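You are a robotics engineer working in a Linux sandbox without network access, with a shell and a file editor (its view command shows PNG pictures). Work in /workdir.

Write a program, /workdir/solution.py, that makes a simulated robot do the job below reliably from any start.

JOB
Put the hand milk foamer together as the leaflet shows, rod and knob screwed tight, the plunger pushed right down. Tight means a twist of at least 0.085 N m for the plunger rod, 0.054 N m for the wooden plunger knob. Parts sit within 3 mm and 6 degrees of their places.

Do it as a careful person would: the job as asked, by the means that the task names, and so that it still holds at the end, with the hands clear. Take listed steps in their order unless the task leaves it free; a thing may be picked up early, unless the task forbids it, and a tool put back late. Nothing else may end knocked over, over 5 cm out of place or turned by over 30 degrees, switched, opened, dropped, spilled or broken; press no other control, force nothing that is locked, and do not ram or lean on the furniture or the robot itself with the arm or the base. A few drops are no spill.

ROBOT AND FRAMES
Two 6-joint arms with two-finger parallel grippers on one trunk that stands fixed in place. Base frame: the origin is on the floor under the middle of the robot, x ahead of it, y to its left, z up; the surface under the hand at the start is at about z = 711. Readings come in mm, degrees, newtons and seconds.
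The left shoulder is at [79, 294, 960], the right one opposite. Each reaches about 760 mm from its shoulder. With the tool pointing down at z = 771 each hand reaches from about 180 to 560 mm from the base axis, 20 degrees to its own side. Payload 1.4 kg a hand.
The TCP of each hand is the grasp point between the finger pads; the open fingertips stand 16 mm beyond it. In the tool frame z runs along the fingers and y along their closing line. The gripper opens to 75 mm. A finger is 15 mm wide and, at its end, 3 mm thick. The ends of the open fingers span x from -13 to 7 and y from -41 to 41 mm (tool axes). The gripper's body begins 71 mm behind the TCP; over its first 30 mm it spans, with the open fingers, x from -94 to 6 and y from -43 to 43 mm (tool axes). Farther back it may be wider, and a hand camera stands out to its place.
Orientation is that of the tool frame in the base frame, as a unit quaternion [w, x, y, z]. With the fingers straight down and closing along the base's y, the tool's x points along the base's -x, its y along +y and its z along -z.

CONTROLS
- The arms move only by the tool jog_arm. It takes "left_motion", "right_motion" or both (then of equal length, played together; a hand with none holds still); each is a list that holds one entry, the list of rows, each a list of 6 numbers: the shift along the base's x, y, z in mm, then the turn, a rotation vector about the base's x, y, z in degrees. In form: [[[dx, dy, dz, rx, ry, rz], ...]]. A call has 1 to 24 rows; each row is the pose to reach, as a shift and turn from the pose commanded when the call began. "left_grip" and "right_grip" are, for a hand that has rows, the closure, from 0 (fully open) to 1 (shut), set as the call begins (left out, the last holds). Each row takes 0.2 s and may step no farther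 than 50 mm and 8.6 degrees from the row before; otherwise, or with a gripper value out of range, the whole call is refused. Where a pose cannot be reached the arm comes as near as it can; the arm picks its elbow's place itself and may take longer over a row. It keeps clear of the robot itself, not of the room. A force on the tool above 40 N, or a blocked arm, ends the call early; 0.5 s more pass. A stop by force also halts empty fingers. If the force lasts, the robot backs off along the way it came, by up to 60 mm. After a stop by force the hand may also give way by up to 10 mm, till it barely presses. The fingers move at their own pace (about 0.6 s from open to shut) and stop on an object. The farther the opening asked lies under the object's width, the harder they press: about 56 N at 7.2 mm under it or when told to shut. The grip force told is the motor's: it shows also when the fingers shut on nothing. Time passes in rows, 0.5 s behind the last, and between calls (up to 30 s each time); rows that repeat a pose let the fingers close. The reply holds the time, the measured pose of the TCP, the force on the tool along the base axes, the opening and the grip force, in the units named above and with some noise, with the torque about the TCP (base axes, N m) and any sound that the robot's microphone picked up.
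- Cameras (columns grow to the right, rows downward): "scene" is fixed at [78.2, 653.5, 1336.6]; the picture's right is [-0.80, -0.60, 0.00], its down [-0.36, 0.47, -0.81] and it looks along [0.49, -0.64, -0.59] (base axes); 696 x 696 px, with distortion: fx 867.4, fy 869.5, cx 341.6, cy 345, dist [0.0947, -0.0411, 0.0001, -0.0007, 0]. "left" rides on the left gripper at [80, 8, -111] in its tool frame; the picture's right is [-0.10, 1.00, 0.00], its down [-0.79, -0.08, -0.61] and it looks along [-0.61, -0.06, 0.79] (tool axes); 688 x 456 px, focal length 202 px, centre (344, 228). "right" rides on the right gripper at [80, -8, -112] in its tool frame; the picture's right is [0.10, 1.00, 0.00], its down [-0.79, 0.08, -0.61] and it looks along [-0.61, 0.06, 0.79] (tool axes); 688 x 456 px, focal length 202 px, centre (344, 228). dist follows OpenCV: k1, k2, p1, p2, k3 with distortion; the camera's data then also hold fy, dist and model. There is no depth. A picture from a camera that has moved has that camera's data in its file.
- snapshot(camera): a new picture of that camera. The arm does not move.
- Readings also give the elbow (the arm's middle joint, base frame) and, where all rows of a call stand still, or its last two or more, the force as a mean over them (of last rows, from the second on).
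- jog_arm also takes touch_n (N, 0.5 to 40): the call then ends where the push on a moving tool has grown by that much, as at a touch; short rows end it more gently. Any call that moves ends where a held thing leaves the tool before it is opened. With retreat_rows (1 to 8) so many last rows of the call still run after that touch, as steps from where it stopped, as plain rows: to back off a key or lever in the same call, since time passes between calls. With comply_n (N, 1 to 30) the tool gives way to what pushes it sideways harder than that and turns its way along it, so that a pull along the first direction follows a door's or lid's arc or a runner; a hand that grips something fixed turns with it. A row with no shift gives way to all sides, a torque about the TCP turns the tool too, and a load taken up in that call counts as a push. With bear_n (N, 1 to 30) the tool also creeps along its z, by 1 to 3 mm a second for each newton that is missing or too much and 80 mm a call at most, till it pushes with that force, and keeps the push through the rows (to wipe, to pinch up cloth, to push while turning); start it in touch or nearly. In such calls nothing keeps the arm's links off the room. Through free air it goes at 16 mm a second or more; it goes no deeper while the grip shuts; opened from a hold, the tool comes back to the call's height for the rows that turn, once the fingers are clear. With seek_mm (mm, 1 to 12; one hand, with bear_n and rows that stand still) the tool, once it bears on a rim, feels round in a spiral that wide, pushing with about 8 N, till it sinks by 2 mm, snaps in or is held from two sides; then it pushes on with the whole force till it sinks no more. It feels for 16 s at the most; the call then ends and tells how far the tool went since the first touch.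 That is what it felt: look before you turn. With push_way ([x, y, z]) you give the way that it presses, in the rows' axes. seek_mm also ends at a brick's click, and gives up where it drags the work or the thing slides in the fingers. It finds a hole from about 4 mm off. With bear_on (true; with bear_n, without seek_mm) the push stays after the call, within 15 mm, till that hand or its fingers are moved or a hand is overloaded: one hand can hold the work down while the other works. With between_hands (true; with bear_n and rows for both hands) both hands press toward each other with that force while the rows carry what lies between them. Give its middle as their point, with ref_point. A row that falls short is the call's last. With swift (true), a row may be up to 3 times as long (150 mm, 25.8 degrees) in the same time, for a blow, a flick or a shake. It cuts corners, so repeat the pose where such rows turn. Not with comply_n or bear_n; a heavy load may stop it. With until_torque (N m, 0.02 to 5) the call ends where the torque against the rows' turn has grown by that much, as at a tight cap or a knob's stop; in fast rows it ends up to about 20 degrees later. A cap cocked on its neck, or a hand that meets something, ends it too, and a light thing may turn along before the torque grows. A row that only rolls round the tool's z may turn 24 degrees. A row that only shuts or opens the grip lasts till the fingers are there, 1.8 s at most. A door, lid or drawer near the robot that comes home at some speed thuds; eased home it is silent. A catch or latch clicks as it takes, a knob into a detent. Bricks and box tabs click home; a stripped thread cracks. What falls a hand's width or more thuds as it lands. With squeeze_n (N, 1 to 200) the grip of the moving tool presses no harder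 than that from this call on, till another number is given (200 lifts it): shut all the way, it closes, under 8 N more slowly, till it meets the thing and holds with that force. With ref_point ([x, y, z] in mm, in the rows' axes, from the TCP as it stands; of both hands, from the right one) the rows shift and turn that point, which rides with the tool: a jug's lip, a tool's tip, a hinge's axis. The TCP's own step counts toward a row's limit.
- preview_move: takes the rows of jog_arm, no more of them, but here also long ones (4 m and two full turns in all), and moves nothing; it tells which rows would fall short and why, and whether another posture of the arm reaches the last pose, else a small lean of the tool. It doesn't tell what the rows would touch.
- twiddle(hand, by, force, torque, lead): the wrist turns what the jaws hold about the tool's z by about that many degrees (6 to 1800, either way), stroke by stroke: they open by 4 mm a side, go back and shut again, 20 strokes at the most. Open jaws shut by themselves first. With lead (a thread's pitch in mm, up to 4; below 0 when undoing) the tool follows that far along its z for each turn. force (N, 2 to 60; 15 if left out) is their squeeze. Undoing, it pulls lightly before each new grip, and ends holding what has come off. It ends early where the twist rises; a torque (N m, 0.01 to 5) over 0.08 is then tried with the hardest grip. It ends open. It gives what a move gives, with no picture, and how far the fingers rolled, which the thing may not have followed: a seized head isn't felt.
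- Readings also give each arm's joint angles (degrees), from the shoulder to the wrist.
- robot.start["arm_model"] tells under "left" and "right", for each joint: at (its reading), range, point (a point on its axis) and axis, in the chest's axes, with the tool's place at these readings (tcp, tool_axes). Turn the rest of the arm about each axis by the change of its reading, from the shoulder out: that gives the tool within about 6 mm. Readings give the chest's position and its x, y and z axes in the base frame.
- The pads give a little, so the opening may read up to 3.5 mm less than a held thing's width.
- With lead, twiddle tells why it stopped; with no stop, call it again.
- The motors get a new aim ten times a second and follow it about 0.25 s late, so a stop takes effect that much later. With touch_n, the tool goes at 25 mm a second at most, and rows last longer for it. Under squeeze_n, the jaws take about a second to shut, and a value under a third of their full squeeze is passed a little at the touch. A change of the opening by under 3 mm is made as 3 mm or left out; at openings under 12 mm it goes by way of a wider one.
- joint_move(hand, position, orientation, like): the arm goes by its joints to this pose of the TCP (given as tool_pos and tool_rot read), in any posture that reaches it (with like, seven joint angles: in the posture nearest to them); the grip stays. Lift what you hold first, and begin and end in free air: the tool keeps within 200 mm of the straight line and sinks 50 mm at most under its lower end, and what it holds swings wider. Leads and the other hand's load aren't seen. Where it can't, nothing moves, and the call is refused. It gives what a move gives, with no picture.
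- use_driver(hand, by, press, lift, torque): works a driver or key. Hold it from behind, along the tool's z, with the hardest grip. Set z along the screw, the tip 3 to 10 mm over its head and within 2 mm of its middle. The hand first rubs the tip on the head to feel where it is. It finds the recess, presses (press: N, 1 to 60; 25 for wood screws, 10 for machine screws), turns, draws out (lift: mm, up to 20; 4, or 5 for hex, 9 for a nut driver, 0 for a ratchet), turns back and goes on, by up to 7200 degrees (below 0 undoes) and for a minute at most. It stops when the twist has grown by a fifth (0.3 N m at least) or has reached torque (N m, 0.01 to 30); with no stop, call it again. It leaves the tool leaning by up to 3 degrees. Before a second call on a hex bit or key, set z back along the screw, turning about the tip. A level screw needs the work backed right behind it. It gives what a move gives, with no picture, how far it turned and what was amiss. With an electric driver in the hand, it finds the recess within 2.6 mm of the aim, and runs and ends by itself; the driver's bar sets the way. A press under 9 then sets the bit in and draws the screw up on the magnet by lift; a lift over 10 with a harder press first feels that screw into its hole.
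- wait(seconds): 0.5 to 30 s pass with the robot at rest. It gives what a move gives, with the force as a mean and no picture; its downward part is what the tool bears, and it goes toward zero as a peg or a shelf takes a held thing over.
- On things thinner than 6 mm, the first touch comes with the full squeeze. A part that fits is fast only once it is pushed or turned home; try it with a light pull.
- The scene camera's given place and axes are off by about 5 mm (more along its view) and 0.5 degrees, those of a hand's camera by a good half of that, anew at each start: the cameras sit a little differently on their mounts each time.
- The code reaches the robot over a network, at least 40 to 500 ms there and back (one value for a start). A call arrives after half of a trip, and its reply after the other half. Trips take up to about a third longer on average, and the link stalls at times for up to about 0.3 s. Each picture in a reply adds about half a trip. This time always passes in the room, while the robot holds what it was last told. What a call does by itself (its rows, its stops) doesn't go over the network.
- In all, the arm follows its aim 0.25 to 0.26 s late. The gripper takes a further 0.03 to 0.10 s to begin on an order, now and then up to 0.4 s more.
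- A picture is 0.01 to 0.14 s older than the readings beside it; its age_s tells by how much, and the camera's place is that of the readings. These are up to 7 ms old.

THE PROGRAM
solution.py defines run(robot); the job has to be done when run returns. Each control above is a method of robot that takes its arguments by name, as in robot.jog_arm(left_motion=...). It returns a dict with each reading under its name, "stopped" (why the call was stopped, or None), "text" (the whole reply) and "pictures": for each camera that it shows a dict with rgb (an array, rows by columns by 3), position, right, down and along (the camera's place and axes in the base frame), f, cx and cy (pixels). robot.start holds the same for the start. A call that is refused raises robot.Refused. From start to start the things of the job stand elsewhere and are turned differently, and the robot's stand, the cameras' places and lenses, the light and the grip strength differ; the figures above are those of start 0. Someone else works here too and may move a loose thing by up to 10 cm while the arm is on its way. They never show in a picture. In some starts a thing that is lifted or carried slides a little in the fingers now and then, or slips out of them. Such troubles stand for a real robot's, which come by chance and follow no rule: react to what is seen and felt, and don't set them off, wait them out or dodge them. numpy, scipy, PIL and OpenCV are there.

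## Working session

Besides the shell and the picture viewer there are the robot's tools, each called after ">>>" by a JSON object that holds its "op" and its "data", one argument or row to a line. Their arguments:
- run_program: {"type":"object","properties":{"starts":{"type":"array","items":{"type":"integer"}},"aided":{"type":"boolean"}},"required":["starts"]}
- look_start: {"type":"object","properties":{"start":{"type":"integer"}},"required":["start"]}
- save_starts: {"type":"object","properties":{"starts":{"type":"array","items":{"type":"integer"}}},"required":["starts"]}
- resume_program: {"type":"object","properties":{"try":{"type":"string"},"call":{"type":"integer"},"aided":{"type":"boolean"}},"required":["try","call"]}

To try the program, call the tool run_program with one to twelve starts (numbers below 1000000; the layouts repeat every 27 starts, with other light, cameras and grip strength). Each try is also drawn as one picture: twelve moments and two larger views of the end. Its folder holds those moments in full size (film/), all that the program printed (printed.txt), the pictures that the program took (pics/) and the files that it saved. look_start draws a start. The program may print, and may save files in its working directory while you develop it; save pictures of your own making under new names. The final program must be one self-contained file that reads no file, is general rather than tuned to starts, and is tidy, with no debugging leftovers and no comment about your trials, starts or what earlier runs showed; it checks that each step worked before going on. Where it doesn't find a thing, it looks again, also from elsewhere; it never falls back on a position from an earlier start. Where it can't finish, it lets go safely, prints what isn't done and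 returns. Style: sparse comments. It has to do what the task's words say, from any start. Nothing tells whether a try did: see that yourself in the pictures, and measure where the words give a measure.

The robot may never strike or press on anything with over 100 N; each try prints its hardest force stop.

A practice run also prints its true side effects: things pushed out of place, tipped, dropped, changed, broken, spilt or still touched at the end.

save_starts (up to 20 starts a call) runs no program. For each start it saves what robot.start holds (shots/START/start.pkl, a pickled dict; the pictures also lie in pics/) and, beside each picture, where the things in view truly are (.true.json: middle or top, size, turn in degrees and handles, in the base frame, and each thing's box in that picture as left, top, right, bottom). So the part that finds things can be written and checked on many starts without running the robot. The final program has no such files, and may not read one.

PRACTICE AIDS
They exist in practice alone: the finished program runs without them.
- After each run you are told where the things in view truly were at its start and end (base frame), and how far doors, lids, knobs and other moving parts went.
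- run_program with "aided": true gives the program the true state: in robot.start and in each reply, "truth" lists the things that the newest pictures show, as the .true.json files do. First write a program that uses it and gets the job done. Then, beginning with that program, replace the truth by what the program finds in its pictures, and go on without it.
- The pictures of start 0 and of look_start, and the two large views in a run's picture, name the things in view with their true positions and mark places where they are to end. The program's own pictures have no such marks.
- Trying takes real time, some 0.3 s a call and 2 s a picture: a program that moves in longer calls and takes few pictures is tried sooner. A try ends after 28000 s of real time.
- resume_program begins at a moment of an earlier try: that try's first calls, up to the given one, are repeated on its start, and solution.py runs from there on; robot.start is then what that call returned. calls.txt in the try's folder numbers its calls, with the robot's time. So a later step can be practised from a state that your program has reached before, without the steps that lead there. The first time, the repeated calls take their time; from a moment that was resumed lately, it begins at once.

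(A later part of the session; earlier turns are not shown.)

```bash
cd /workdir; cat src/a_geometry.py src/d_world.py
```

```text
"""Puts the hand milk foamer together, guided by the two hand cameras. Units: mm, degrees, newtons."""
import collections
import itertools

import cv2
import numpy as np

RAD = np.pi / 180
TABLE = 711.0
UP = np.array([0.0, 0.0, 1.0])


class Trouble(Exception):
    """A step did not work out."""


class Moved(Trouble):
    """A thing has turned up in another place."""


# ---------------------------------------------------------------- geometry

def norm(v, **kw):
    return np.linalg.norm(v, **kw)


def unit(v):
    return v / np.maximum(norm(v, axis=-1, keepdims=True), 1e-12)


def skew(v):
    return np.array([[0, -v[2], v[1]], [v[2], 0, -v[0]], [-v[1], v[0], 0]])


def rot(v):
    return cv2.Rodrigues(np.asarray(v, float) * RAD)[0]


def rotvec(R):
    v = np.array([R[2, 1] - R[1, 2], R[0, 2] - R[2, 0], R[1, 0] - R[0, 1]]) / 2
    s, c = norm(v), (np.trace(R) - 1) / 2
    if s < 1e-4 and c < 0:
        return cv2.Rodrigues(R)[0].ravel() / RAD
    return unit(v) * np.arctan2(s, c) / RAD


def swing(a, b):
    """The least rotation that takes the direction a to b."""
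    v = np.cross(a, b)
    return rot(unit(v) * np.arctan2(norm(v), a @ b) / RAD)


def leaning(yaw, tilt):
    """The rotation that tips an upright thing toward the compass direction yaw."""
    return rot([0, 0, yaw]) @ rot([0, tilt, 0])


def frame(p=(0, 0, 0), R=None):
    T = np.eye(4)
    T[:3, 3] = p
    if R is not None:
        T[:3, :3] = R
    return T


def inverse(T):
    return frame(-T[:3, 3] @ T[:3, :3], T[:3, :3].T)


def carry(T, points):
    return np.asarray(points, float) @ T[:3, :3].T + T[:3, 3]


def carry_rows(T, rows):
    """Carries rows of point, direction and number."""
    return np.c_[carry(T, rows[:, :3]), rows[:, 3:6] @ T[:3, :3].T, rows[:, 6:]]


def box_points(xs, ys, zs):
    return np.stack(np.meshgrid(xs, ys, zs, indexing='ij'), -1).reshape(-1, 3).astype(float)


def shifted(T, d):
    return frame(T[:3, 3] + d, T[:3, :3])


def turned(T, R, about):
    return frame(about + R @ (T[:3, 3] - about), R @ T[:3, :3])


def attitude(yaw, pitch=0.0):
    """Fingers down, leaning by pitch toward the compass direction yaw; the camera is on the other side."""
    return leaning(yaw, -pitch) @ np.diag([-1.0, 1.0, -1.0])


def twist_map(R, origin, at):
    """From a small shift and turn about origin, in the axes R, to the shift at a point and the turn."""
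    A = np.zeros((6, 6))
    A[:3, :3] = A[3:, 3:] = R
    A[:3, 3:] = RAD * skew(origin - at) @ R
    return A


# ---------------------------------------------------------------- shapes

# Ranges of the logarithms of red over green, blue over green and green, with the picture's white as 1.
PAINTS = {
    'copper': ((0.24, -3, -3.2), (2, -0.22, 0.2)),
    'wood': ((0.1, -0.55, -2.6), (0.45, -0.1, -0.3)),
    'red': ((0.33, -0.36, -2.3), (2, 0.15, -0.4)),
    'blue': ((-2, 0.15, -1.9), (-0.15, 1.2, 0.2)),
    'green': ((-1.2, -3, -2.6), (-0.1, -0.3, 0.2)),
    'black': ((-0.25, -0.25, -5), (0.25, 0.25, -1.05)),
    'grey': ((-0.1, -0.12, -1.6), (0.1, 0.1, -0.3)),
    'glass': ((-0.3, 0.01, -1.2), (-0.01, 0.3, 0.4)),
}


class Lathe:
    """A round shape. Its profile (r, z) runs anticlockwise; a third entry marks a circle that shows as a crease.
    paint names the sides of the profile that have a colour."""

    def __init__(self, *profile, rings=(), clear=False, **paint):
        self.corner = np.array([p[:2] for p in profile], float)
        self.crease = np.array([len(p) > 2 for p in profile])
        self.side = np.roll(self.corner, -1, 0) - self.corner
        self.normal = unit(self.side[:, ::-1] * [1, -1])
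        self.radius, self.height = self.corner.max(0)
        self.rings, self.clear = rings, clear
        self.drums = [(max(r, r + dr), z, z + dz) for (r, z), (dr, dz) in zip(self.corner, self.side) if dz > 0.1]
        self.dots = np.array([dot for name, sides in paint.items() for i in sides
                              for dot in self.spread(i, list(PAINTS).index(name))]).reshape(-1, 7)

    def spread(self, i, number):
        """Rows of point, normal and the given number, all over one side."""
        count, (out, up) = 1 + int(norm(self.side[i]) / 14), self.normal[i]
        for r, z in self.corner[i] + np.outer((np.arange(count) + 0.5) / count, self.side[i]):
            for az in np.linspace(0, 2 * np.pi, int(np.clip(r, 8, 16)), endpoint=False):
                yield r * np.cos(az), r * np.sin(az), z, out * np.cos(az), out * np.sin(az), up, number

    def patches(self, eye):
        dots = self.dots[np.sum(self.dots[:, 3:6] * unit(eye - self.dots[:, :3]), 1) > 0.3]
        return dots[~self.hides(dots[:, :3], eye)]

    def distance(self, X):
        r = np.hypot(X[:, 0], X[:, 1])
        best = np.inf
        for radius, low, high in self.drums:
            a, b = r - radius, np.maximum(low - X[:, 2], X[:, 2] - high)
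            best = np.minimum(best, np.hypot(np.maximum(a, 0), np.maximum(b, 0)) + np.minimum(np.maximum(a, b), 0))
        return best

    def skin(self):
        az = np.arange(14) * 2 * np.pi / 14
        return [np.array([[r * np.cos(a), r * np.sin(a), z] for a in az
                          for z in np.linspace(low, high, 2 + int((high - low) / 15))]) for r, low, high in self.drums]

    def hides(self, X, eye):
        real = (self.corner[:, 0] > 0) | (self.side[:, 0] != 0)
        a, e, d = self.corner[real], self.side[real], eye - X
        least = 0.6 / norm(d, axis=1, keepdims=True)
        A, B, C = (np.sum(p[:, :2] * q[:, :2], 1, keepdims=True) for p, q in ((d, d), (d, X), (X, X)))
        flat = np.abs(e[:, 1]) < 1e-6
        with np.errstate(all='ignore'):
            t = (a[:, 1] - X[:, 2:]) / d[:, 2:]
            r = np.sqrt(A * t * t + 2 * B * t + C) - a[:, 0]
            hit = flat & (t > least) & (t < 1) & (r * (r - e[:, 0]) < 0)
            slope = e[:, 0] / e[:, 1]
            r0, r1 = a[:, 0] + slope * (X[:, 2:] - a[:, 1]), slope * d[:, 2:]
            qa, qb, qc = A - r1 * r1, B - r0 * r1, C - r0 * r0
            for sign in (1, -1):
                t = (sign * np.sqrt(qb * qb - qa * qc) - qb) / qa
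                z = X[:, 2:] + t * d[:, 2:] - a[:, 1]
                hit |= ~flat & (t > least) & (t < 1) & (z * (z - e[:, 1]) < 0)
        return hit.any(1)

    def outline(self, eye, step):
        """Rows of point, tangent and contour number for the edges seen from eye; thin dark lines count below 0."""
        far, toward = np.hypot(eye[0], eye[1]), np.arctan2(eye[1], eye[0])

        def circle(r, z, number):
            az = np.linspace(0, 2 * np.pi, max(10, int(2 * np.pi * r / step)), endpoint=False)
            c, s, o = np.cos(az), np.sin(az), 0 * az
            return np.c_[r * c, r * s, o + z, -s, c, o, o + number], far * np.cos(az - toward) - r

        rows = []
        for i, ((r, z), e, n) in enumerate(zip(self.corner, self.side, self.normal)):
            if r > 0:
                points, ahead = circle(r, z, i)
                before, after = (m[0] * ahead + m[1] * (eye[2] - z) > 0 for m in (self.normal[i - 1], n))
                convex = self.side[i - 1, 0] * e[1] > self.side[i - 1, 1] * e[0]
                rows.append(points[(before != after) & convex | before & after & self.crease[i]])
            count = int(norm(e) / step)
            if n[0] > 1e-3 and count and abs(r * n[0] - n[1] * (eye[2] - z)) < n[0] * far:
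                half = np.arccos((r * n[0] - n[1] * (eye[2] - z)) / (n[0] * far))
                p = [r, z] + (np.arange(count)[:, None] + 0.5) / count * e
                for az in (toward + half, toward - half):
                    lift = np.array([[np.cos(az), np.sin(az), 0], [0, 0, 1]])
                    rows.append(np.c_[p @ lift, np.tile(unit(e) @ lift, (count, 1)), np.full(count, i + 0.5)])
        rows = np.vstack(rows)
        rows = rows[~self.hides(rows[:, :3], eye)]
        return np.vstack([rows] + [circle(r, z, -1 - i)[0] for i, (r, z) in enumerate(self.rings)])


class Block:
    """A box that is only kept clear of."""

    def __init__(self, low, high):
        self.low, self.high = np.array(low, float), np.array(high, float)

    def distance(self, X):
        d = np.maximum(self.low - X, X - self.high)
        return norm(np.maximum(d, 0), axis=1) + np.minimum(d.max(1), 0)


DISC = (3.25, 0), (26, 0), (26, 5), (22, 5), (21.99, 4, 1), (7.01, 4, 1), (7, 5), (3.25, 5, 1)
SHAPES = {
    'holder': Lathe((0, 0), (33.75, 0), (33.75, 40), (31.7, 40, 1), (31.7, 5), (0, 5), copper=(1, 3)),
    'handle': Lathe((0, 22), (8.3, 22), (8.3, 95), (0, 95), wood=(1,)),
    'lid': Lathe((3.3, 0), (26, 0), (26, 7.7), (30.3, 7.7), (30.3, 10.7), (11, 14.8), (11, 26), (3.3, 26, 1),
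                 copper=(4, 5, 6)),
    'stand': Lathe((0, 0), (22.7, 0), (22.7, 22), (8, 22), (8, 6), (0, 6), black=(1, 2)),
    'rod': Lathe((0, 0), (7, 0), (7, 27.5), (3.1, 30.7), (3.1, 123.3), (2.45, 123.31), (2.45, 133), (0, 133)),
    'red disc': Lathe(*DISC, red=(1, 2), grey=(4,)),
    'black disc': Lathe(*DISC, black=(1, 2), grey=(4,)),
    'spacer': Lathe((3.3, 0), (8.9, 0), (8.9, 10), (3.3, 10, 1), blue=(1, 2)),
    'knob': Lathe((0, 0), (7.65, 0), (13.35, 9.1), (13.35, 17.8), (9.8, 22.7), (0, 25), wood=(2, 3, 4)),
    'plate': Lathe((0, 0), (26, 0), (26, 8.7, 1), (3, 8.7), (3, 37), (0, 37), grey=(1, 2)),
    'beaker': Lathe((0, 0), (30, 0), (30, 115, 1), (0, 115), rings=((30, 50.2), (30, 65.3)), clear=True, glass=(1,)),
}
HANDLE_OUT = 60.0


# ---------------------------------------------------------------- what is known, and how well

class Belief:
    """One Kalman filter over the errors of both arms and the poses of all things."""

    def __init__(self):
        self.x, self.P = np.zeros(0), np.zeros((0, 0))

    def add(self, sd):
        slot = slice(len(self.x), len(self.x) + len(sd))
        self.x, self.P = np.pad(self.x, (0, len(sd))), np.pad(self.P, (0, len(sd)))
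        self.P[slot, slot] = np.diag(np.square(sd))
        return slot

    def fade(self, slot, keep, sd):
        keep = np.broadcast_to(keep, len(sd))
        self.x[slot] *= keep
        self.P[slot] *= keep[:, None]
        self.P[:, slot] *= keep
        self.P[slot, slot] += np.diag(np.square(sd))

    def update(self, J, H, g, narrow=True):
        """Takes in the cost (e H e) / 2 - g e of e = J dx."""
        PJ = self.P @ J.T
        gain = PJ @ np.linalg.inv(np.eye(len(J)) + H @ J @ PJ)
        self.x += gain @ g
        if narrow:
            self.P -= gain @ H @ PJ.T
            self.P = (self.P + self.P.T) / 2


class Body:
    """A thing whose pose is kept relative to its parent: the room (None), a hand or another thing."""

    def __init__(self, belief, name, shape=None):
        self.belief, self.name, self.shape = belief, name, shape
        self.slot = belief.add(np.zeros(6))
        self.parent, self.rest, self.known = None, np.eye(4), False
        self.play, self.match, self.score, self.repeats = np.zeros(6), None, None, 0

    def local(self):
        x = self.belief.x[self.slot]
        return frame(self.rest[:3, 3] + x[:3], rot(x[3:]) @ self.rest[:3, :3])

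    def pose(self):
        return self.parent.pose() @ self.local() if self.parent else self.local()

    def point(self, height=0.0):
        return carry(self.pose(), height * UP)

    def tilt(self):
        return norm(rotvec(swing(UP, self.pose()[:3, 2])))

    def resting(self, R):
        """Its pose with the axes R on the table, relative to the point under its middle."""
        rise = np.max(self.shape.corner @ [norm(R[:2, 2]), -R[2, 2]])
        return frame([*-R[:2, 2] * self.shape.height / 2, rise], R)

    def own_map(self, at):
        return twist_map(self.parent.pose()[:3, :3] if self.parent else np.eye(3), self.point(), at)

    def jacobian(self, at):
        J = self.parent.jacobian(at) if self.parent else np.zeros((6, len(self.belief.x)))
        J[:, self.slot] += self.own_map(at)
        return J

    def rides_on(self, other):
        return self is other or self.parent is other or isinstance(self.parent, Body) and self.parent.rides_on(other)

    def root(self):
        return self.parent.root() if isinstance(self.parent, Body) else self

    def put(self, parent, T, sd):
        self.parent, self.rest, self.known, self.play = parent, T, True, np.array(sd, float)
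        self.belief.fade(self.slot, 0.0, sd)

    def hand_to(self, parent):
        T, at = self.pose(), self.point()
        J = self.jacobian(at) - (parent.jacobian(at) if parent else 0)
        self.parent, self.rest = parent, inverse(parent.pose()) @ T if parent else T
        self.belief.x[self.slot] = 0
        J = np.linalg.solve(self.own_map(at), J)
        self.belief.P[self.slot] = J @ self.belief.P
        self.belief.P[:, self.slot] = self.belief.P @ J.T

    def loosen(self, sd, pivot=(0, 0, 0)):
        """Adds doubt, in the parent's axes, about a point of the thing."""
        A = twist_map(np.eye(3), carry(self.local(), pivot), self.local()[:3, 3])
        self.belief.P[self.slot, self.slot] += A @ np.diag(np.square(sd)) @ A.T
        self.repeats = 0

    def jolt(self, amount):
        """It has been touched: it may have shifted on the table, and within the play of each seat under it."""
        if isinstance(self.parent, Body):
            self.belief.fade(self.slot, 0.8, 0.6 * self.play)
            self.parent.jolt(amount)
        else:
            self.loosen([amount, amount, 0, 0, 0, amount])

    def seen_from(self, other):
        return carry(inverse(other.pose()), self.point())

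    def tie(self, other, play):
        """Takes in that it lies on the axis of another thing."""
        at = self.point()
        miss = other.point(self.seen_from(other)[2]) - at
        self.belief.update((self.jacobian(at) - other.jacobian(at))[:2], np.eye(2) / play ** 2, miss[:2] / play ** 2)

    def move(self, M):
        """Corrects the pose by the motion M of the room."""
        T = M @ self.pose()
        self.rest = inverse(self.parent.pose()) @ T if self.parent else T
        self.belief.x[self.slot] = 0

    def settle(self, z, sd):
        """It now stands upright at the height z, near where it was."""
        self.hand_to(None)
        self.rest = frame([*self.rest[:2, 3], z], swing(self.rest[:3, 2], UP) @ self.rest[:3, :3])
        self.belief.fade(self.slot, np.array([1, 1, 0, 0, 0, 1.0]), [sd, sd, 0.1, 0.1, 0.1, sd])

    def doubt(self, other, height=0.0):
        """The covariance of the shift and turn relative to another thing or hand."""
        J = self.jacobian(self.point(height)) - other.jacobian(self.point(height))
        return J @ self.belief.P @ J.T


# ---------------------------------------------------------------- the table and what is on it

FOUND, SURE = 0.42, 0.56
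SEEN = 0.12
MARGIN_LOADED, MARGIN_EMPTY = 18.0, 40.0
ALOFT = 930.0
FINGER_SKIN = np.array([[5 + a * (back - 5), b * thick * (1 - 0.4 * a), z]
                        for z, back, thick in ((16, -7, 3), (6, -16, 4.5), (-6, -25, 7), (-18, -32, 10), (-30, -40, 15),
                                               (-42, -48, 20), (-54, -75, 25), (-64, -94, 25))
< truncated lines 369-455 >
...arry(inverse(T), eye), solids[:i] + solids[i + 1:]
            rows = shape.outline(spot, np.clip(3 * norm(spot) / picture.f, 2, shape.radius / 2 + 2))
            rows[:, 6] = np.where(rows[:, 6] < 0, 2, shape.clear)
            # Glass is known by its printed lines from near by, and by its tint from afar.
            lined = shape.clear and norm(spot - shape.height / 2 * UP) < 200
            edges.append(self.unhidden(carry_rows(T, rows[lined | (rows[:, 6] < 2)]), eye, others))
            dots.append(self.unhidden(carry_rows(T, shape.patches(spot)[:0 if lined else None]), eye, others))
        edges, dots = (carry_rows(inverse(picture.camera), np.vstack(rows)) for rows in (edges, dots))
        return edges[::1 + len(edges) // 200], dots

    def mask(self, picture, body):
        """The pixels in which a standing thing is not confused with others."""
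        drums = [carry(inverse(picture.camera) @ b.pose(), drum) for b in self.present()
                 if not b.rides_on(body) and (b.parent or not b.shape.clear) for drum in b.shape.skin()]
        return picture.without(X for X in drums if X[:, 2].min() > 20)

    def rate(self, picture, body, move, shifts, free):
        """How well a thing, with all that is on it, would fit if it were moved and then shifted by each of shifts."""
        edges, dots = self.template(picture, self.group(body), move)
        return picture.rate(edges, dots, shifts @ picture.camera[:3, :3], free)

    def compare(self, picture, bodies, shift):
        """The scores of the edges that show only if these things have stayed, and only if they have shifted."""
        screens = [b for b in self.present() if b not in bodies]
        cases = [self.template(picture, bodies, move, screens)[0] for move in (np.eye(4), frame(shift))]
        span, scores = np.arange(-2, 2.1, 0.5), []
        for edges, rival in (cases, cases[::-1]):
            apart = norm(picture.project(edges[:, None, :3]) - picture.project(rival[:, :3]), axis=2)
            edges = edges[apart.min(1, initial=9) > 3]
            scores.append(picture.rate(edges, np.zeros((0, 7)), box_points(span, span, [0]), picture.free)[0].max())
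        return scores

    @staticmethod
    def rate_foot(picture, rod, shifts):
        """How well the rod's foot fits at each shift, by its outline and by the gleam on its shoulder."""
        T, shifts = inverse(picture.camera) @ rod.pose(), shifts @ picture.camera[:3, :3]
        eye = inverse(T)[:3, 3]
        rows = rod.shape.outline(eye, 1.0) * [1, 1, 1, 1, 1, 1, 0]
        score = picture.rate(carry_rows(T, rows[rows[:, 2] < 31]), np.zeros((0, 7)), shifts, picture.free)[0]
        az = np.arctan2(eye[1], eye[0]) + np.linspace(-1, 1, 15)
        arcs = [carry(T, np.c_[r * np.cos(az), r * np.sin(az), 0 * az + z]) for r, z in ((7, 24), (5.3, 29), (3.1, 35))]
        side, shoulder, shaft = (sample(picture.soft, picture.project(X + shifts[:, None])).mean(2) for X in arcs)
        return score + 0.35 * np.tanh(np.maximum(shoulder - np.maximum(side, shaft), 0).mean(1) / 28)

    def follow_slide(self, picture, body):
        """Takes in how far a held thing has slid down between the fingers."""
        tool, top = body.parent.pose(), max(b.point(b.shape.height)[2] for b in self.group(body))
        drops = np.arange(-3, np.clip(top - carry(tool, 16 * UP)[2], 6, 34), 0.6)
        shifts = box_points(drops, (-0.8, 0, 0.8), [0])[:, :2] @ np.array([-body.pose()[:3, 2], tool[:3, 1]])
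        score = (self.rate_foot(picture, body, shifts) if body.name == 'rod'
                 else self.rate(picture, body, np.eye(4), shifts, picture.free)[0])
        seen = picture.project(carry(inverse(picture.camera), body.point() + np.vstack([np.zeros(3), shifts])))
        if score.max() > max(2 * SEEN, 1.2 * score[norm(seen[1:] - seen[0], axis=1) < 1.5].max()):
            body.move(frame(shifts[score.argmax()]))
            body.loosen([0.5, 0.5, 1, 0, 0.5, 0])

    def track(self, arm, picture, body):
        """Looks for a thing round its believed pose, as it may slide in the fingers or be dragged on the table.
        Gives the score there, or None if it is out of view."""
        if body.parent:
            tool, span, free = body.parent.pose(), np.arange(-12, 12.1, 1.2), picture.free
            shifts, pivot = box_points(span, [0], span) @ tool[:3, :3].T, carry(tool, [0, 0, 10])
            angles = np.arange(-36, 37, 3.0)
            moves = [turned(np.eye(4), rot(angle * tool[:3, 1]), pivot) for angle in angles]
        else:
            span, free = np.arange(-16, 16.1), self.mask(picture, body)
            shifts, angles, moves = box_points(span, span, [0]), np.zeros(1), [np.eye(4)]
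        score, shown = np.moveaxis([self.rate(picture, body, move, shifts, free) for move in moves], 1, 0)
        far = np.hypot(norm(shifts, axis=1), angles[:, None] / 2)
        if shown.flat[far.argmin()] < 0.15:
            return None
        i, j = np.unravel_index(np.argmax(score * (1 - far / 150)), score.shape)
        here = score[far < 1.8].max()
        if score[i, j] > max(SEEN, 1.15 * here):
            before, move = self.agreement(arm, picture, body), shifted(moves[i], shifts[j])
            doubts = self.belief.P.copy()
            body.move(move)
            body.loosen([1.5, 1.5, 1.5, 1, 2, 1] if body.parent else [1, 1, 0, 0, 0, 0])
            if self.agreement(arm, picture, body) >= before + (0.1 + abs(angles[i]) / 80 if body.parent else 0):
                return score[i, j]
            body.move(inverse(move))
            self.belief.P = doubts
        return here

    def agreement(self, arm, picture, body):
        return sum(self.measure(arm, picture, b, learn=False) or 0 for b in self.group(body))

    def measure(self, arm, picture, body, learn=True):
        """Fits one thing in a picture. Gives the share of its edges that were found, or None if it is out of view."""
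        camera, middle = arm.camera(), body.point(body.shape.height / 2)
        rows, visible = self.edges_of(body, camera, picture)
        if len(rows) < 14 or visible < 0.2:
            return None
        J = np.kron(np.eye(2), camera[:3, :3].T) @ (body.jacobian(middle) - arm.jacobian(middle))
        S = J @ self.belief.P @ J.T
        e, H, g, share = picture.match(rows, carry(inverse(camera), middle), S, body.shape.clear)
        if e @ (g - H @ e) > 30:
            share = min(share, 0.3)
        if learn and share > FOUND:
            # A held thing looks the same in every picture, so further ones add little.
            weight = 1 / (1 + body.root().repeats) ** 2 if body.rides_on(arm) else 1
            self.belief.update(J, weight * H, weight * g)
        return share

    def look(self, arm, *restless, picture=None, carried=False):
        """Takes a picture into the filter, and notes for each thing how well it was where it is believed to be."""
        picture = self.snap(arm, picture)
        for body in restless:
            if carried:
                self.follow_slide(picture, body)
            body.score = self.track(arm, picture, body)
        shown = {b: len(self.edges_of(b, picture.camera, picture)[0]) for b in self.present()
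                 if norm(b.point() - picture.camera[:3, 3]) < 480}
        for body in self.things.values():
            body.match = None
        order = {b: (b.shape.clear, np.trace(b.doubt(arm)[:3, :3]) / count) for b, count in shown.items() if count}
        for body in sorted(order, key=order.get):
            body.match = self.measure(arm, picture, body)
        for body in shown:
            body.repeats += body.parent is arm and self.match(body) > FOUND
        picture.camera = arm.camera()
        return picture

    def match(self, body):
        """How well a thing, or anything on it, was seen in the last picture."""
        return max((b.match or 0 for b in self.group(body)), default=0)

    def clearance(self, arm, poses, width=None, ignore=(), between=()):
        """The least gap for each tool pose between the hand, with what it holds, and everything else."""
        poses = np.array(poses).reshape(-1, 4, 4)
        fingers = np.vstack(both_fingers(FINGER_SKIN, arm.width if width is None else width))
        tool = inverse(arm.pose())
        held = [carry(tool @ b.pose(), drum) for b in self.group(arm) for drum in b.shape.skin()]
        skin = np.vstack([PALM_SKIN, fingers] + held)
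        X = np.einsum('nij,kj->nki', poses[:, :3, :3], skin) + poses[:, None, :3, 3]
        gap = X[:, :len(PALM_SKIN), 2].min(1) - TABLE
        wrist, along = poses[:, :3] @ [-44, 0, -166, 1], poses[:, :3, 2]
        out = unit((wrist - arm.shoulder) * [1, 1, 0])
        knuckle = wrist - 74 * unit(out * np.sum(out * along, 1, keepdims=True) + UP * along)
        for shape, T in self.fixtures.values():
            for joint in (wrist, knuckle, knuckle - 80 * out):
                gap = np.minimum(gap, shape.distance(carry(inverse(T), joint)) - 42)
        solids = [(b.shape, b.pose(), b in between) for b in self.present() if not b.rides_on(arm) and b not in ignore]
        for shape, T, gripped in solids + [(shape, T, False) for shape, T in self.fixtures.values()]:
            Y = X[:, :len(PALM_SKIN)] if gripped else X
            gap = np.minimum(gap, shape.distance(carry(inverse(T), Y.reshape(-1, 3))).reshape(len(Y), -1).min(1))
        return gap

    def raised(self, arm, T, z):
        """The pose T lifted to the height z, and drawn in toward the shoulder as far as the reach demands."""
        inward = unit((arm.shoulder - T[:3, 3]) * [1, 1, 0])
        for pull in range(0, 160, 15):
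            via = shifted(T, max(z - T[2, 3], 0) * UP + pull * inward)
            if arm.solve(via, 1) is not None:
                return via
        return None

    def inside(self, points):
        """How far points lie within the table's front and left edges."""
        return np.minimum(points[..., 0] - self.front, self.left_end - points[..., 1])

    def route(self, arm, start, T, z, lane):
        """Joint waypoints up from start to the height z, across (drawn in to x = lane) and down to T."""
        rising = z > start[2, 3] + 1
        a, b = self.raised(arm, start, z) if rising else start, self.raised(arm, T, z)
        if a is None or b is None:
            return None
        up, down, last = arm.line(a, start, 20) if rising else [arm.q], arm.line(T, b, 20), arm.solve(b)
        if up is None or down is None or last is None:
            return None
        low, high = sorted([a[:3, 3], b[:3, 3]], key=lambda point: point[2])
        turns = []
        for q in np.linspace(up[-1], last, 2 + int(abs(last[0] - up[-1][0]) / 7)):
            via = arm.pose(q)
            out = (via[:3, 3] - arm.shoulder) * [1, 1, 0]
            via = shifted(via, out * min(max((lane - arm.shoulder[0]) / out[0], 270 / norm(out)) - 1, 0))
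            if self.group(arm):
                via[2, 3] = np.clip(high[2] + 130 - 1.2 * norm((via[:3, 3] - high)[:2]), low[2], high[2])
            turns.append(arm.solve(via, 0.3))
        return up, [up[-1], *(q for q in turns if q is not None), last], down

    def plan(self, arm, T, floor=TABLE, width=None):
        """Joint waypoints to the true pose T by the lowest clear way above the floor, or None.
        A load is kept over the table where that can be done."""
        start, best, margin = arm.pose(), (-np.inf, None), MARGIN_LOADED if self.group(arm) else MARGIN_EMPTY
        ends = np.minimum(self.clearance(arm, [start, T], width) - 3, MARGIN_LOADED)
        low, high = sorted([start[2, 3], T[2, 3]])
        heights = np.arange(max(low, floor), max(high + 80, TABLE + 330), 24)
        for z, lane in itertools.product(heights, self.front + np.array([500, 80, 35, -30, -100])):
            route = self.route(arm, start, T, z, lane)
            if route is None:
                continue
            up, turns, down = route
            across = [arm.pose(q) for a, b in zip(turns, turns[1:])
                      for q in np.linspace(a, b, int(np.abs((b - a) * [4, 3, 3, 2, 2, 1]).max() / 6) + 2)[1:]]
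            along = np.cumsum(norm(np.diff([P[:3, 3] for P in across[:1] + across], axis=0), axis=1) + 1)
            need = np.minimum(margin, np.minimum(ends[0] + along / 3, ends[1] + (along[-1] - along) / 3))
            poses = np.array([arm.pose(q) for q in up] + across + [arm.pose(q) for q in down])
            gap = self.clearance(arm, poses, width)
            spare = np.min(gap - np.r_[[ends[0]] * len(up), need, [ends[1]] * len(down)])
            for load in self.group(arm)[:1]:
                inside = self.inside((poses @ inverse(start) @ load.pose())[:, :3, 3])
                spare = min(spare, 0) + min(inside.min() + 8 - min(30, inside[0], inside[-1]), 0) / 20
            if spare > best[0] and gap.min() > min(4, *ends):
                best = spare, up + turns[1:] + down
            if spare >= 0:
                break
        return best[1]

    def go(self, arm, path, width=None):
        if arm.follow(path, width=width)['stopped']:
            raise Trouble(f'the {arm.side} hand was stopped on its way')

    def travel(self, arm, T, floor=TABLE, width=None):
        path = self.plan(arm, T, floor, width) or floor > TABLE and self.plan(arm, T, TABLE, width)
        if not path:
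            raise Trouble(f'there is no clear way for the {arm.side} hand')
        self.go(arm, path, width)

    def park(self, arm):
        T = frame([290, 380 * arm.sign, 960], attitude(0, 10))
        if norm(arm.pose()[:3, 3] - T[:3, 3]) > 30:
            self.travel(arm, T, ALOFT)

    def make_room(self, arm):
        self.park(self.right if arm is self.left else self.left)

    def stances(self, arm, point, grip, rises, **how):
        """The pose grip (relative to an upright frame at point) turned to each way that is in reach and clear over
        the range of rises, as (merit, pose), best first."""
        ahead = np.arctan2(*(point - arm.shoulder)[1::-1]) / RAD + np.arctan2(*grip[:2, 1]) / RAD
        found = []
        for yaw in range(-120, 121, 10) if norm(point - arm.shoulder) < 800 else ():
            T = frame(point, rot([0, 0, ahead + yaw])) @ grip
            joints = [arm.solve(shifted(T, rise * UP), 1) for rise in rises]
            if all(q is not None for q in joints):
                room = min(np.min(np.minimum(q - LOWEST, HIGHEST - q)) for q in joints)
                found.append((min(room, 25) / 3 - abs(yaw) / 40, T))
        if not found:
            return []
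        heights = np.linspace(rises[0], rises[-1], 2 + int((rises[-1] - rises[0]) / 20))
        gaps = self.clearance(arm, [shifted(T, h * UP) for _, T in found for h in heights], **how)
        found = [(merit + min(gap, 20) / 2 - 2 * max(10 - gap, 0), T)
                 for (merit, T), gap in zip(found, gaps.reshape(len(found), -1).min(1)) if gap > 3]
        return sorted(found, key=lambda s: -s[0])
```

```bash
cd /workdir; cat src/e_finder.py
```

```text
# ---------------------------------------------------------------- finding things

# Two sets of poses from which the left hand sees the table: position, yaw and pitch. The right hand mirrors them.
LOOKOUTS = ((((400, 230, 960), -15, 25), ((380, 170, 960), -45, 10), ((380, 300, 960), 20, 30)),
            (((440, 300, 950), -35, 15), ((440, 90, 950), -10, 15), ((430, 160, 950), 35, 15)))
PEG_HEIGHT, STAND_FLOOR = 22.0, 6.0
PLANT = Lathe((0, 0), (56, 0), (56, 90), (30, 90), (30, 250), (75, 250), (75, 380), (100, 380), (100, 620), (0, 620))
PEG = Lathe((0, 0), (6, 0), (6, 32), (0, 32))
# The tilts at which things come to rest when they fall over; the holder leans toward its handle.
FALLEN = {'holder': (38,), 'beaker': (90,), 'plate': (90,), 'spacer': (90,), 'rod': (92.5,), 'knob': (60, 90)}
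TIPPED = 20


class Finder:
    def __init__(self, world):
        self.world, self.calibrated = world, False

    def tour(self, lookouts):
        """Pictures of the whole table, each with the arm and the posture that it was taken at."""
        w, views = self.world, []
        for arm in w.arms:
            w.make_room(arm)
            for (x, y, z), yaw, pitch in lookouts:
                w.travel(arm, frame([x, y * arm.sign, z], attitude(yaw * arm.sign, pitch)), ALOFT)
                views.append((arm, arm.q, arm.picture()))
            if not self.calibrated:
                w.calibrate(arm, [picture for owner, _, picture in views if owner is arm])
        w.park(w.right)
        self.calibrated = True
        self.replay(views, w.snap)
        return views

    def replay(self, views, use):
        now = [(arm, arm.q) for arm in self.world.arms]
        for arm, q, picture in views:
            arm.moved_to(q)
            use(arm, picture=picture)
            picture.maps.clear()
        for arm, q in now:
            arm.moved_to(q)

    def scan(self, pictures, body, xs, ys, z, lie=np.eye(4)):
        """The best score for a thing on a grid at the height z, and its pose there; lie is its pose on a grid point."""
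        w = self.world
        spots = box_points(xs, ys, [z]).reshape(len(xs), len(ys), 3)
        total, weight = np.zeros((2, len(xs), len(ys)))
        for picture in pictures:
            free, (score, shown) = w.mask(picture, body), np.zeros((2, len(xs), len(ys)))
            for i, j in itertools.product(range(0, len(xs), 30), range(0, len(ys), 30)):
                cell = np.s_[i:i + 30, j:j + 30]
                X = spots[cell].reshape(-1, 3)
                if picture.shows(carry(inverse(picture.camera), X)).any():
                    rated = w.rate(picture, body, shifted(lie, X.mean(0)) @ inverse(body.pose()), X - X.mean(0), free)
                    score[cell], shown[cell] = np.reshape(rated, (2, *score[cell].shape))
            shown *= shown > 0.3
            total += shown * (score + cv2.dilate(score, np.ones((5, 5))) * (len(pictures) > 1))
            weight += shown
        merit = (total / np.maximum(weight, 0.6 * min(len(pictures), 3)) / min(len(pictures), 2)).ravel()
        spots = spots.reshape(-1, 3)
        if z < TABLE + 5:
            merit[w.gaps(body, spots) < -8] = 0
        return merit.max(), shifted(lie, spots[merit.argmax()])

    def falls(self, body):
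        """The poses, relative to a point on the table, in which a thing may lie if it has fallen over."""
        length = max(b.seen_from(body)[2] + b.shape.height for b in self.world.group(body))
        return [body.resting(leaning(yaw, tilt)) for tilt in FALLEN.get(body.name, ())
                for yaw in range(0, 360, 6 if length > 100 else 10)]

    def locate(self, pictures, body, least, near=None, dropped=False):
        """Searches for a thing, and puts it there if it scores well enough."""
        w, handle = self.world, self.world['handle']
        low, high, step = np.array([w.front, -480]), np.array([w.back, w.left_end]), 3.0
        if near is not None:
            low, high, step = np.maximum(low, near[:2] - 130), np.minimum(high, near[:2] + 130), 2.0
        xs, ys = (np.arange(a, b, step) for a, b in zip(low, high))
        before = body.known, handle.known
        body.known, handle.known = True, handle.known and body is not handle.parent
        grids = [(xs, ys, TABLE)]
        if 'disc' in body.name:
            grids.append((xs, ys, TABLE + PEG_HEIGHT))
        if body is w['rod']:
            x, y, z = w['stand'].point(STAND_FLOOR)
            grids.append((x + np.arange(-6, 7, 2), y + np.arange(-6, 7, 2), z))
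        found = [self.scan(pictures, body, *grid) for grid in grids]
        handle.known = before[1]
        found += [self.scan(pictures, body, xs, ys, TABLE, lie) for lie in (self.falls(body) if dropped else ())]
        score, T = max(found, key=lambda case: case[0])
        body.known = before[0]
        if score > least:
            self.place(body, T)
            if body is w['holder'] and body.tilt() < TIPPED:
                self.find_handle(pictures)
        return score > least

    @staticmethod
    def place(body, T):
        if T[2, 2] > 0.99:
            body.put(None, T, [3, 3, 0.1 if T[2, 3] == TABLE else 0.5, 0.1, 0.1, 3])
        else:
            body.put(None, T, [2, 2, 0.5, 1, 1, 0])
            body.loosen([0, 0, 0, 0, 0, 4], body.shape.height / 2 * UP)

    def inspect(self, body):
        """Tells how a small thing lies, from its outline in several pictures taken near by."""
        w, lies, eyes = self.world, [np.eye(4)] + self.falls(body), [np.zeros(3)]
        spot, scores = np.r_[body.point(body.shape.height / 2)[:2], TABLE], np.zeros(len(lies))
        views = [(merit, arm, T) for arm, pitch in itertools.product(w.arms, (0, 20, 45))
                 for merit, T in w.stances(arm, spot, hold(45, pitch), (0, 10), width=FULL_WIDTH)]
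        for _ in range(4 if views else 0):
            _, arm, T = max(views, key=lambda v: v[0] + norm(eyes - (v[2] @ v[1].mount)[:3, 3], axis=1).min() / 4)
            w.make_room(arm)
            w.travel(arm, T, width=FULL_WIDTH)
            self.confirm(arm, body)
            picture, span = w.snap(arm), np.arange(-6, 6.1, 0.5)
            spot[:2], shifts = body.point(body.shape.height / 2)[:2], box_points(span, span, [0])
            for i, lie in enumerate(lies):
                score = w.rate(picture, body, shifted(lie, spot) @ inverse(body.pose()), shifts, picture.free)[0]
                scores[i] += score.max()
            eyes.append(picture.camera[:3, 3])
            self.place(body, shifted(lies[scores.argmax()], spot))

    def find_handle(self, pictures):
        w, cup, handle = self.world, self.world['holder'], self.world['handle']
        handle.put(cup, frame([HANDLE_OUT, 0, 0]), [1, 0.1, 1, 0, 0, 0])
        merit = []
        for angle in range(0, 360, 30):
            move = turned(np.eye(4), rot(angle * UP), cup.point())
            out = (move @ handle.pose() - cup.pose())[:3, 3]
            shifts = np.array([rot(a * UP) @ out - out for a in range(-15, 15, 2)])
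            rated = [w.rate(p, handle, move, shifts, p.free) for p in pictures]
            merit += list(sum(score * shown for score, shown in rated) / (0.5 + sum(shown for _, shown in rated)))
        cup.move(turned(np.eye(4), rot((2 * np.argmax(merit) - 15) * UP), cup.point()))

    def find_plant(self, pictures):
        """Finds the potted plant by the near side of its stems."""
        spots = box_points(np.arange(450, 800, 4), np.arange(-500, 500, 4), [TABLE])
        green = count = 0
        for p in pictures:
            X = carry(inverse(p.camera), spots[:, None] + box_points([-12], [0], np.arange(80, 160, 8)))
            green += np.sum(p.shows(X) * p.at(cv2.GaussianBlur(p.paint('green'), (0, 0), 2), p.project(X)), 1)
            count += p.shows(X).sum(1)
        merit = green / FULL / (count + 10)
        if merit.max() > 0.2:
            self.world.fixtures['plant'] = PLANT, frame(spots[merit.argmax()])

    @staticmethod
    def table_beyond(pictures, line, way):
        """How far the table top goes on from a line of points on it: to the first long edge in the pictures."""
        offsets, votes = np.arange(-8, 130, 2.0), 0
        for p in pictures:
            X = carry(inverse(p.camera), line + offsets[:, None, None] * way)
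            grey, shown = sample(p.soft, p.project(X)).mean(2), p.shows(X)
            steps = np.array([np.median(step[both]) if both.sum() > 30 else 0
                              for step, both in zip(grey[3:] - grey[:-3], shown[3:] & shown[:-3])])
            votes += np.clip(steps, -10, 10)
        votes = np.abs(votes)
        return offsets[np.argmax(votes > 0.8 * votes.max())] + 3 if votes.max() > 15 else 0.0

    def find_bounds(self, pictures):
        w = self.world
        corners = np.array([b.point() + side * b.shape.radius for b in w.present() if not b.parent for side in (-1, 1)])
        (front, right, _), (back, left, _) = corners.min(0), corners.max(0)
        line = np.linspace([front, right - 150, TABLE], [front, left, TABLE], 120)
        w.front = front - self.table_beyond(pictures, line, [-1, 0, 0])
        line = np.linspace([w.front + 10, left, TABLE], [back, left, TABLE], 80)
        w.left_end = left + self.table_beyond(pictures, line, [0, 1, 0])
        w.back = max([back] + [T[0, 3] for _, T in w.fixtures.values()])
        w.fixtures['back'] = Block([0, -600, 0], [100, 600, 300]), frame([w.back + 25, 0, TABLE], rot([0, 15, 0]))

    def find_rest(self):
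        w = self.world
        black, red = (w[name].point() * [1, 1, 0] + TABLE * UP for name in ('black disc', 'red disc'))
        board = frame((black + red) / 2, swing(np.array([1.0, 0, 0]), unit(black - red)))
        w.fixtures.update({'rest': (Block([-82, -27, 0], [82, 27, 12]), board),
                           'black peg': (PEG, frame(black)), 'red peg': (PEG, frame(red))})

    def search(self, bodies, dropped=False):
        """Looks all over the table for things, and again from elsewhere for those not found."""
        w = self.world
        for lookouts in LOOKOUTS:
            views = self.tour(lookouts)
            pictures = [picture for _, _, picture in views]
            if 'plant' not in w.fixtures:
                self.find_plant(pictures)
            for body in bodies:
                if not body.known:
                    self.locate(pictures, body, 0.15, dropped=dropped)
            self.replay(views, w.look)
            missing = [body.name for body in bodies if not body.known]
            if not missing:
                return pictures
        raise Trouble(f'the {" and the ".join(missing)} cannot be seen on the table')

    def survey(self):
        w = self.world
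        w['rod'].put(w['stand'], frame(STAND_FLOOR * UP), [0.5, 0.5, 0.3, 1.5, 1.5, 0])
        pictures = self.search([b for b in w.things.values() if b.name not in ('handle', 'rod')])
        self.find_bounds(pictures)
        self.find_rest()

    def find(self, body):
        if not body.known:
            self.search([body], dropped=True)
            if body.name in ('spacer', 'knob'):
                self.inspect(body)

    def confirm(self, arm, body):
        """Looks at a standing thing. Raises Moved if it is not where it was, having found it again if it can."""
        w, root = self.world, body.root()
        for _ in range(2):
            picture = w.look(arm, root)
            if root.score is None or w.match(root) > (FOUND if root.score > SEEN else SURE):
                return
            root.jolt(2)
        if root.tilt() < TIPPED and self.locate([picture], root, max(0.25, 1.3 * root.score), root.point()):
            w.look(arm, root)
        elif root.score > 1.5 * SEEN:
            return
        else:
            root.known = False
        raise Moved(f'the {root.name} is not where it was')

    def confirm_seat(self, body):
        """Sees that a thing sits where it was put; if that is in doubt, also that it stands nowhere else."""
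        w, sightings = self.world, []
        nearest = min(w.arms, key=lambda arm: norm(arm.pose()[:3, 3] - body.point()))

        def look(arm, picture):
            w.look(arm, picture=picture)
            sightings.append(w.match(body))

        for _ in range(2):
            self.confirm(nearest, body)
            sightings.append(w.match(body))
            if sightings[-1] > SURE:
                return
            body.jolt(2.5)
        views = self.tour(LOOKOUTS[0])
        self.replay(views, look)
        if sorted(sightings)[-2] < SURE and self.locate([picture for _, _, picture in views], body, 0.25):
            raise Moved(f'the {body.name} has come off')
        if max(sightings) < FOUND:
            raise Trouble(f'the {body.name} cannot be seen in its place')
```

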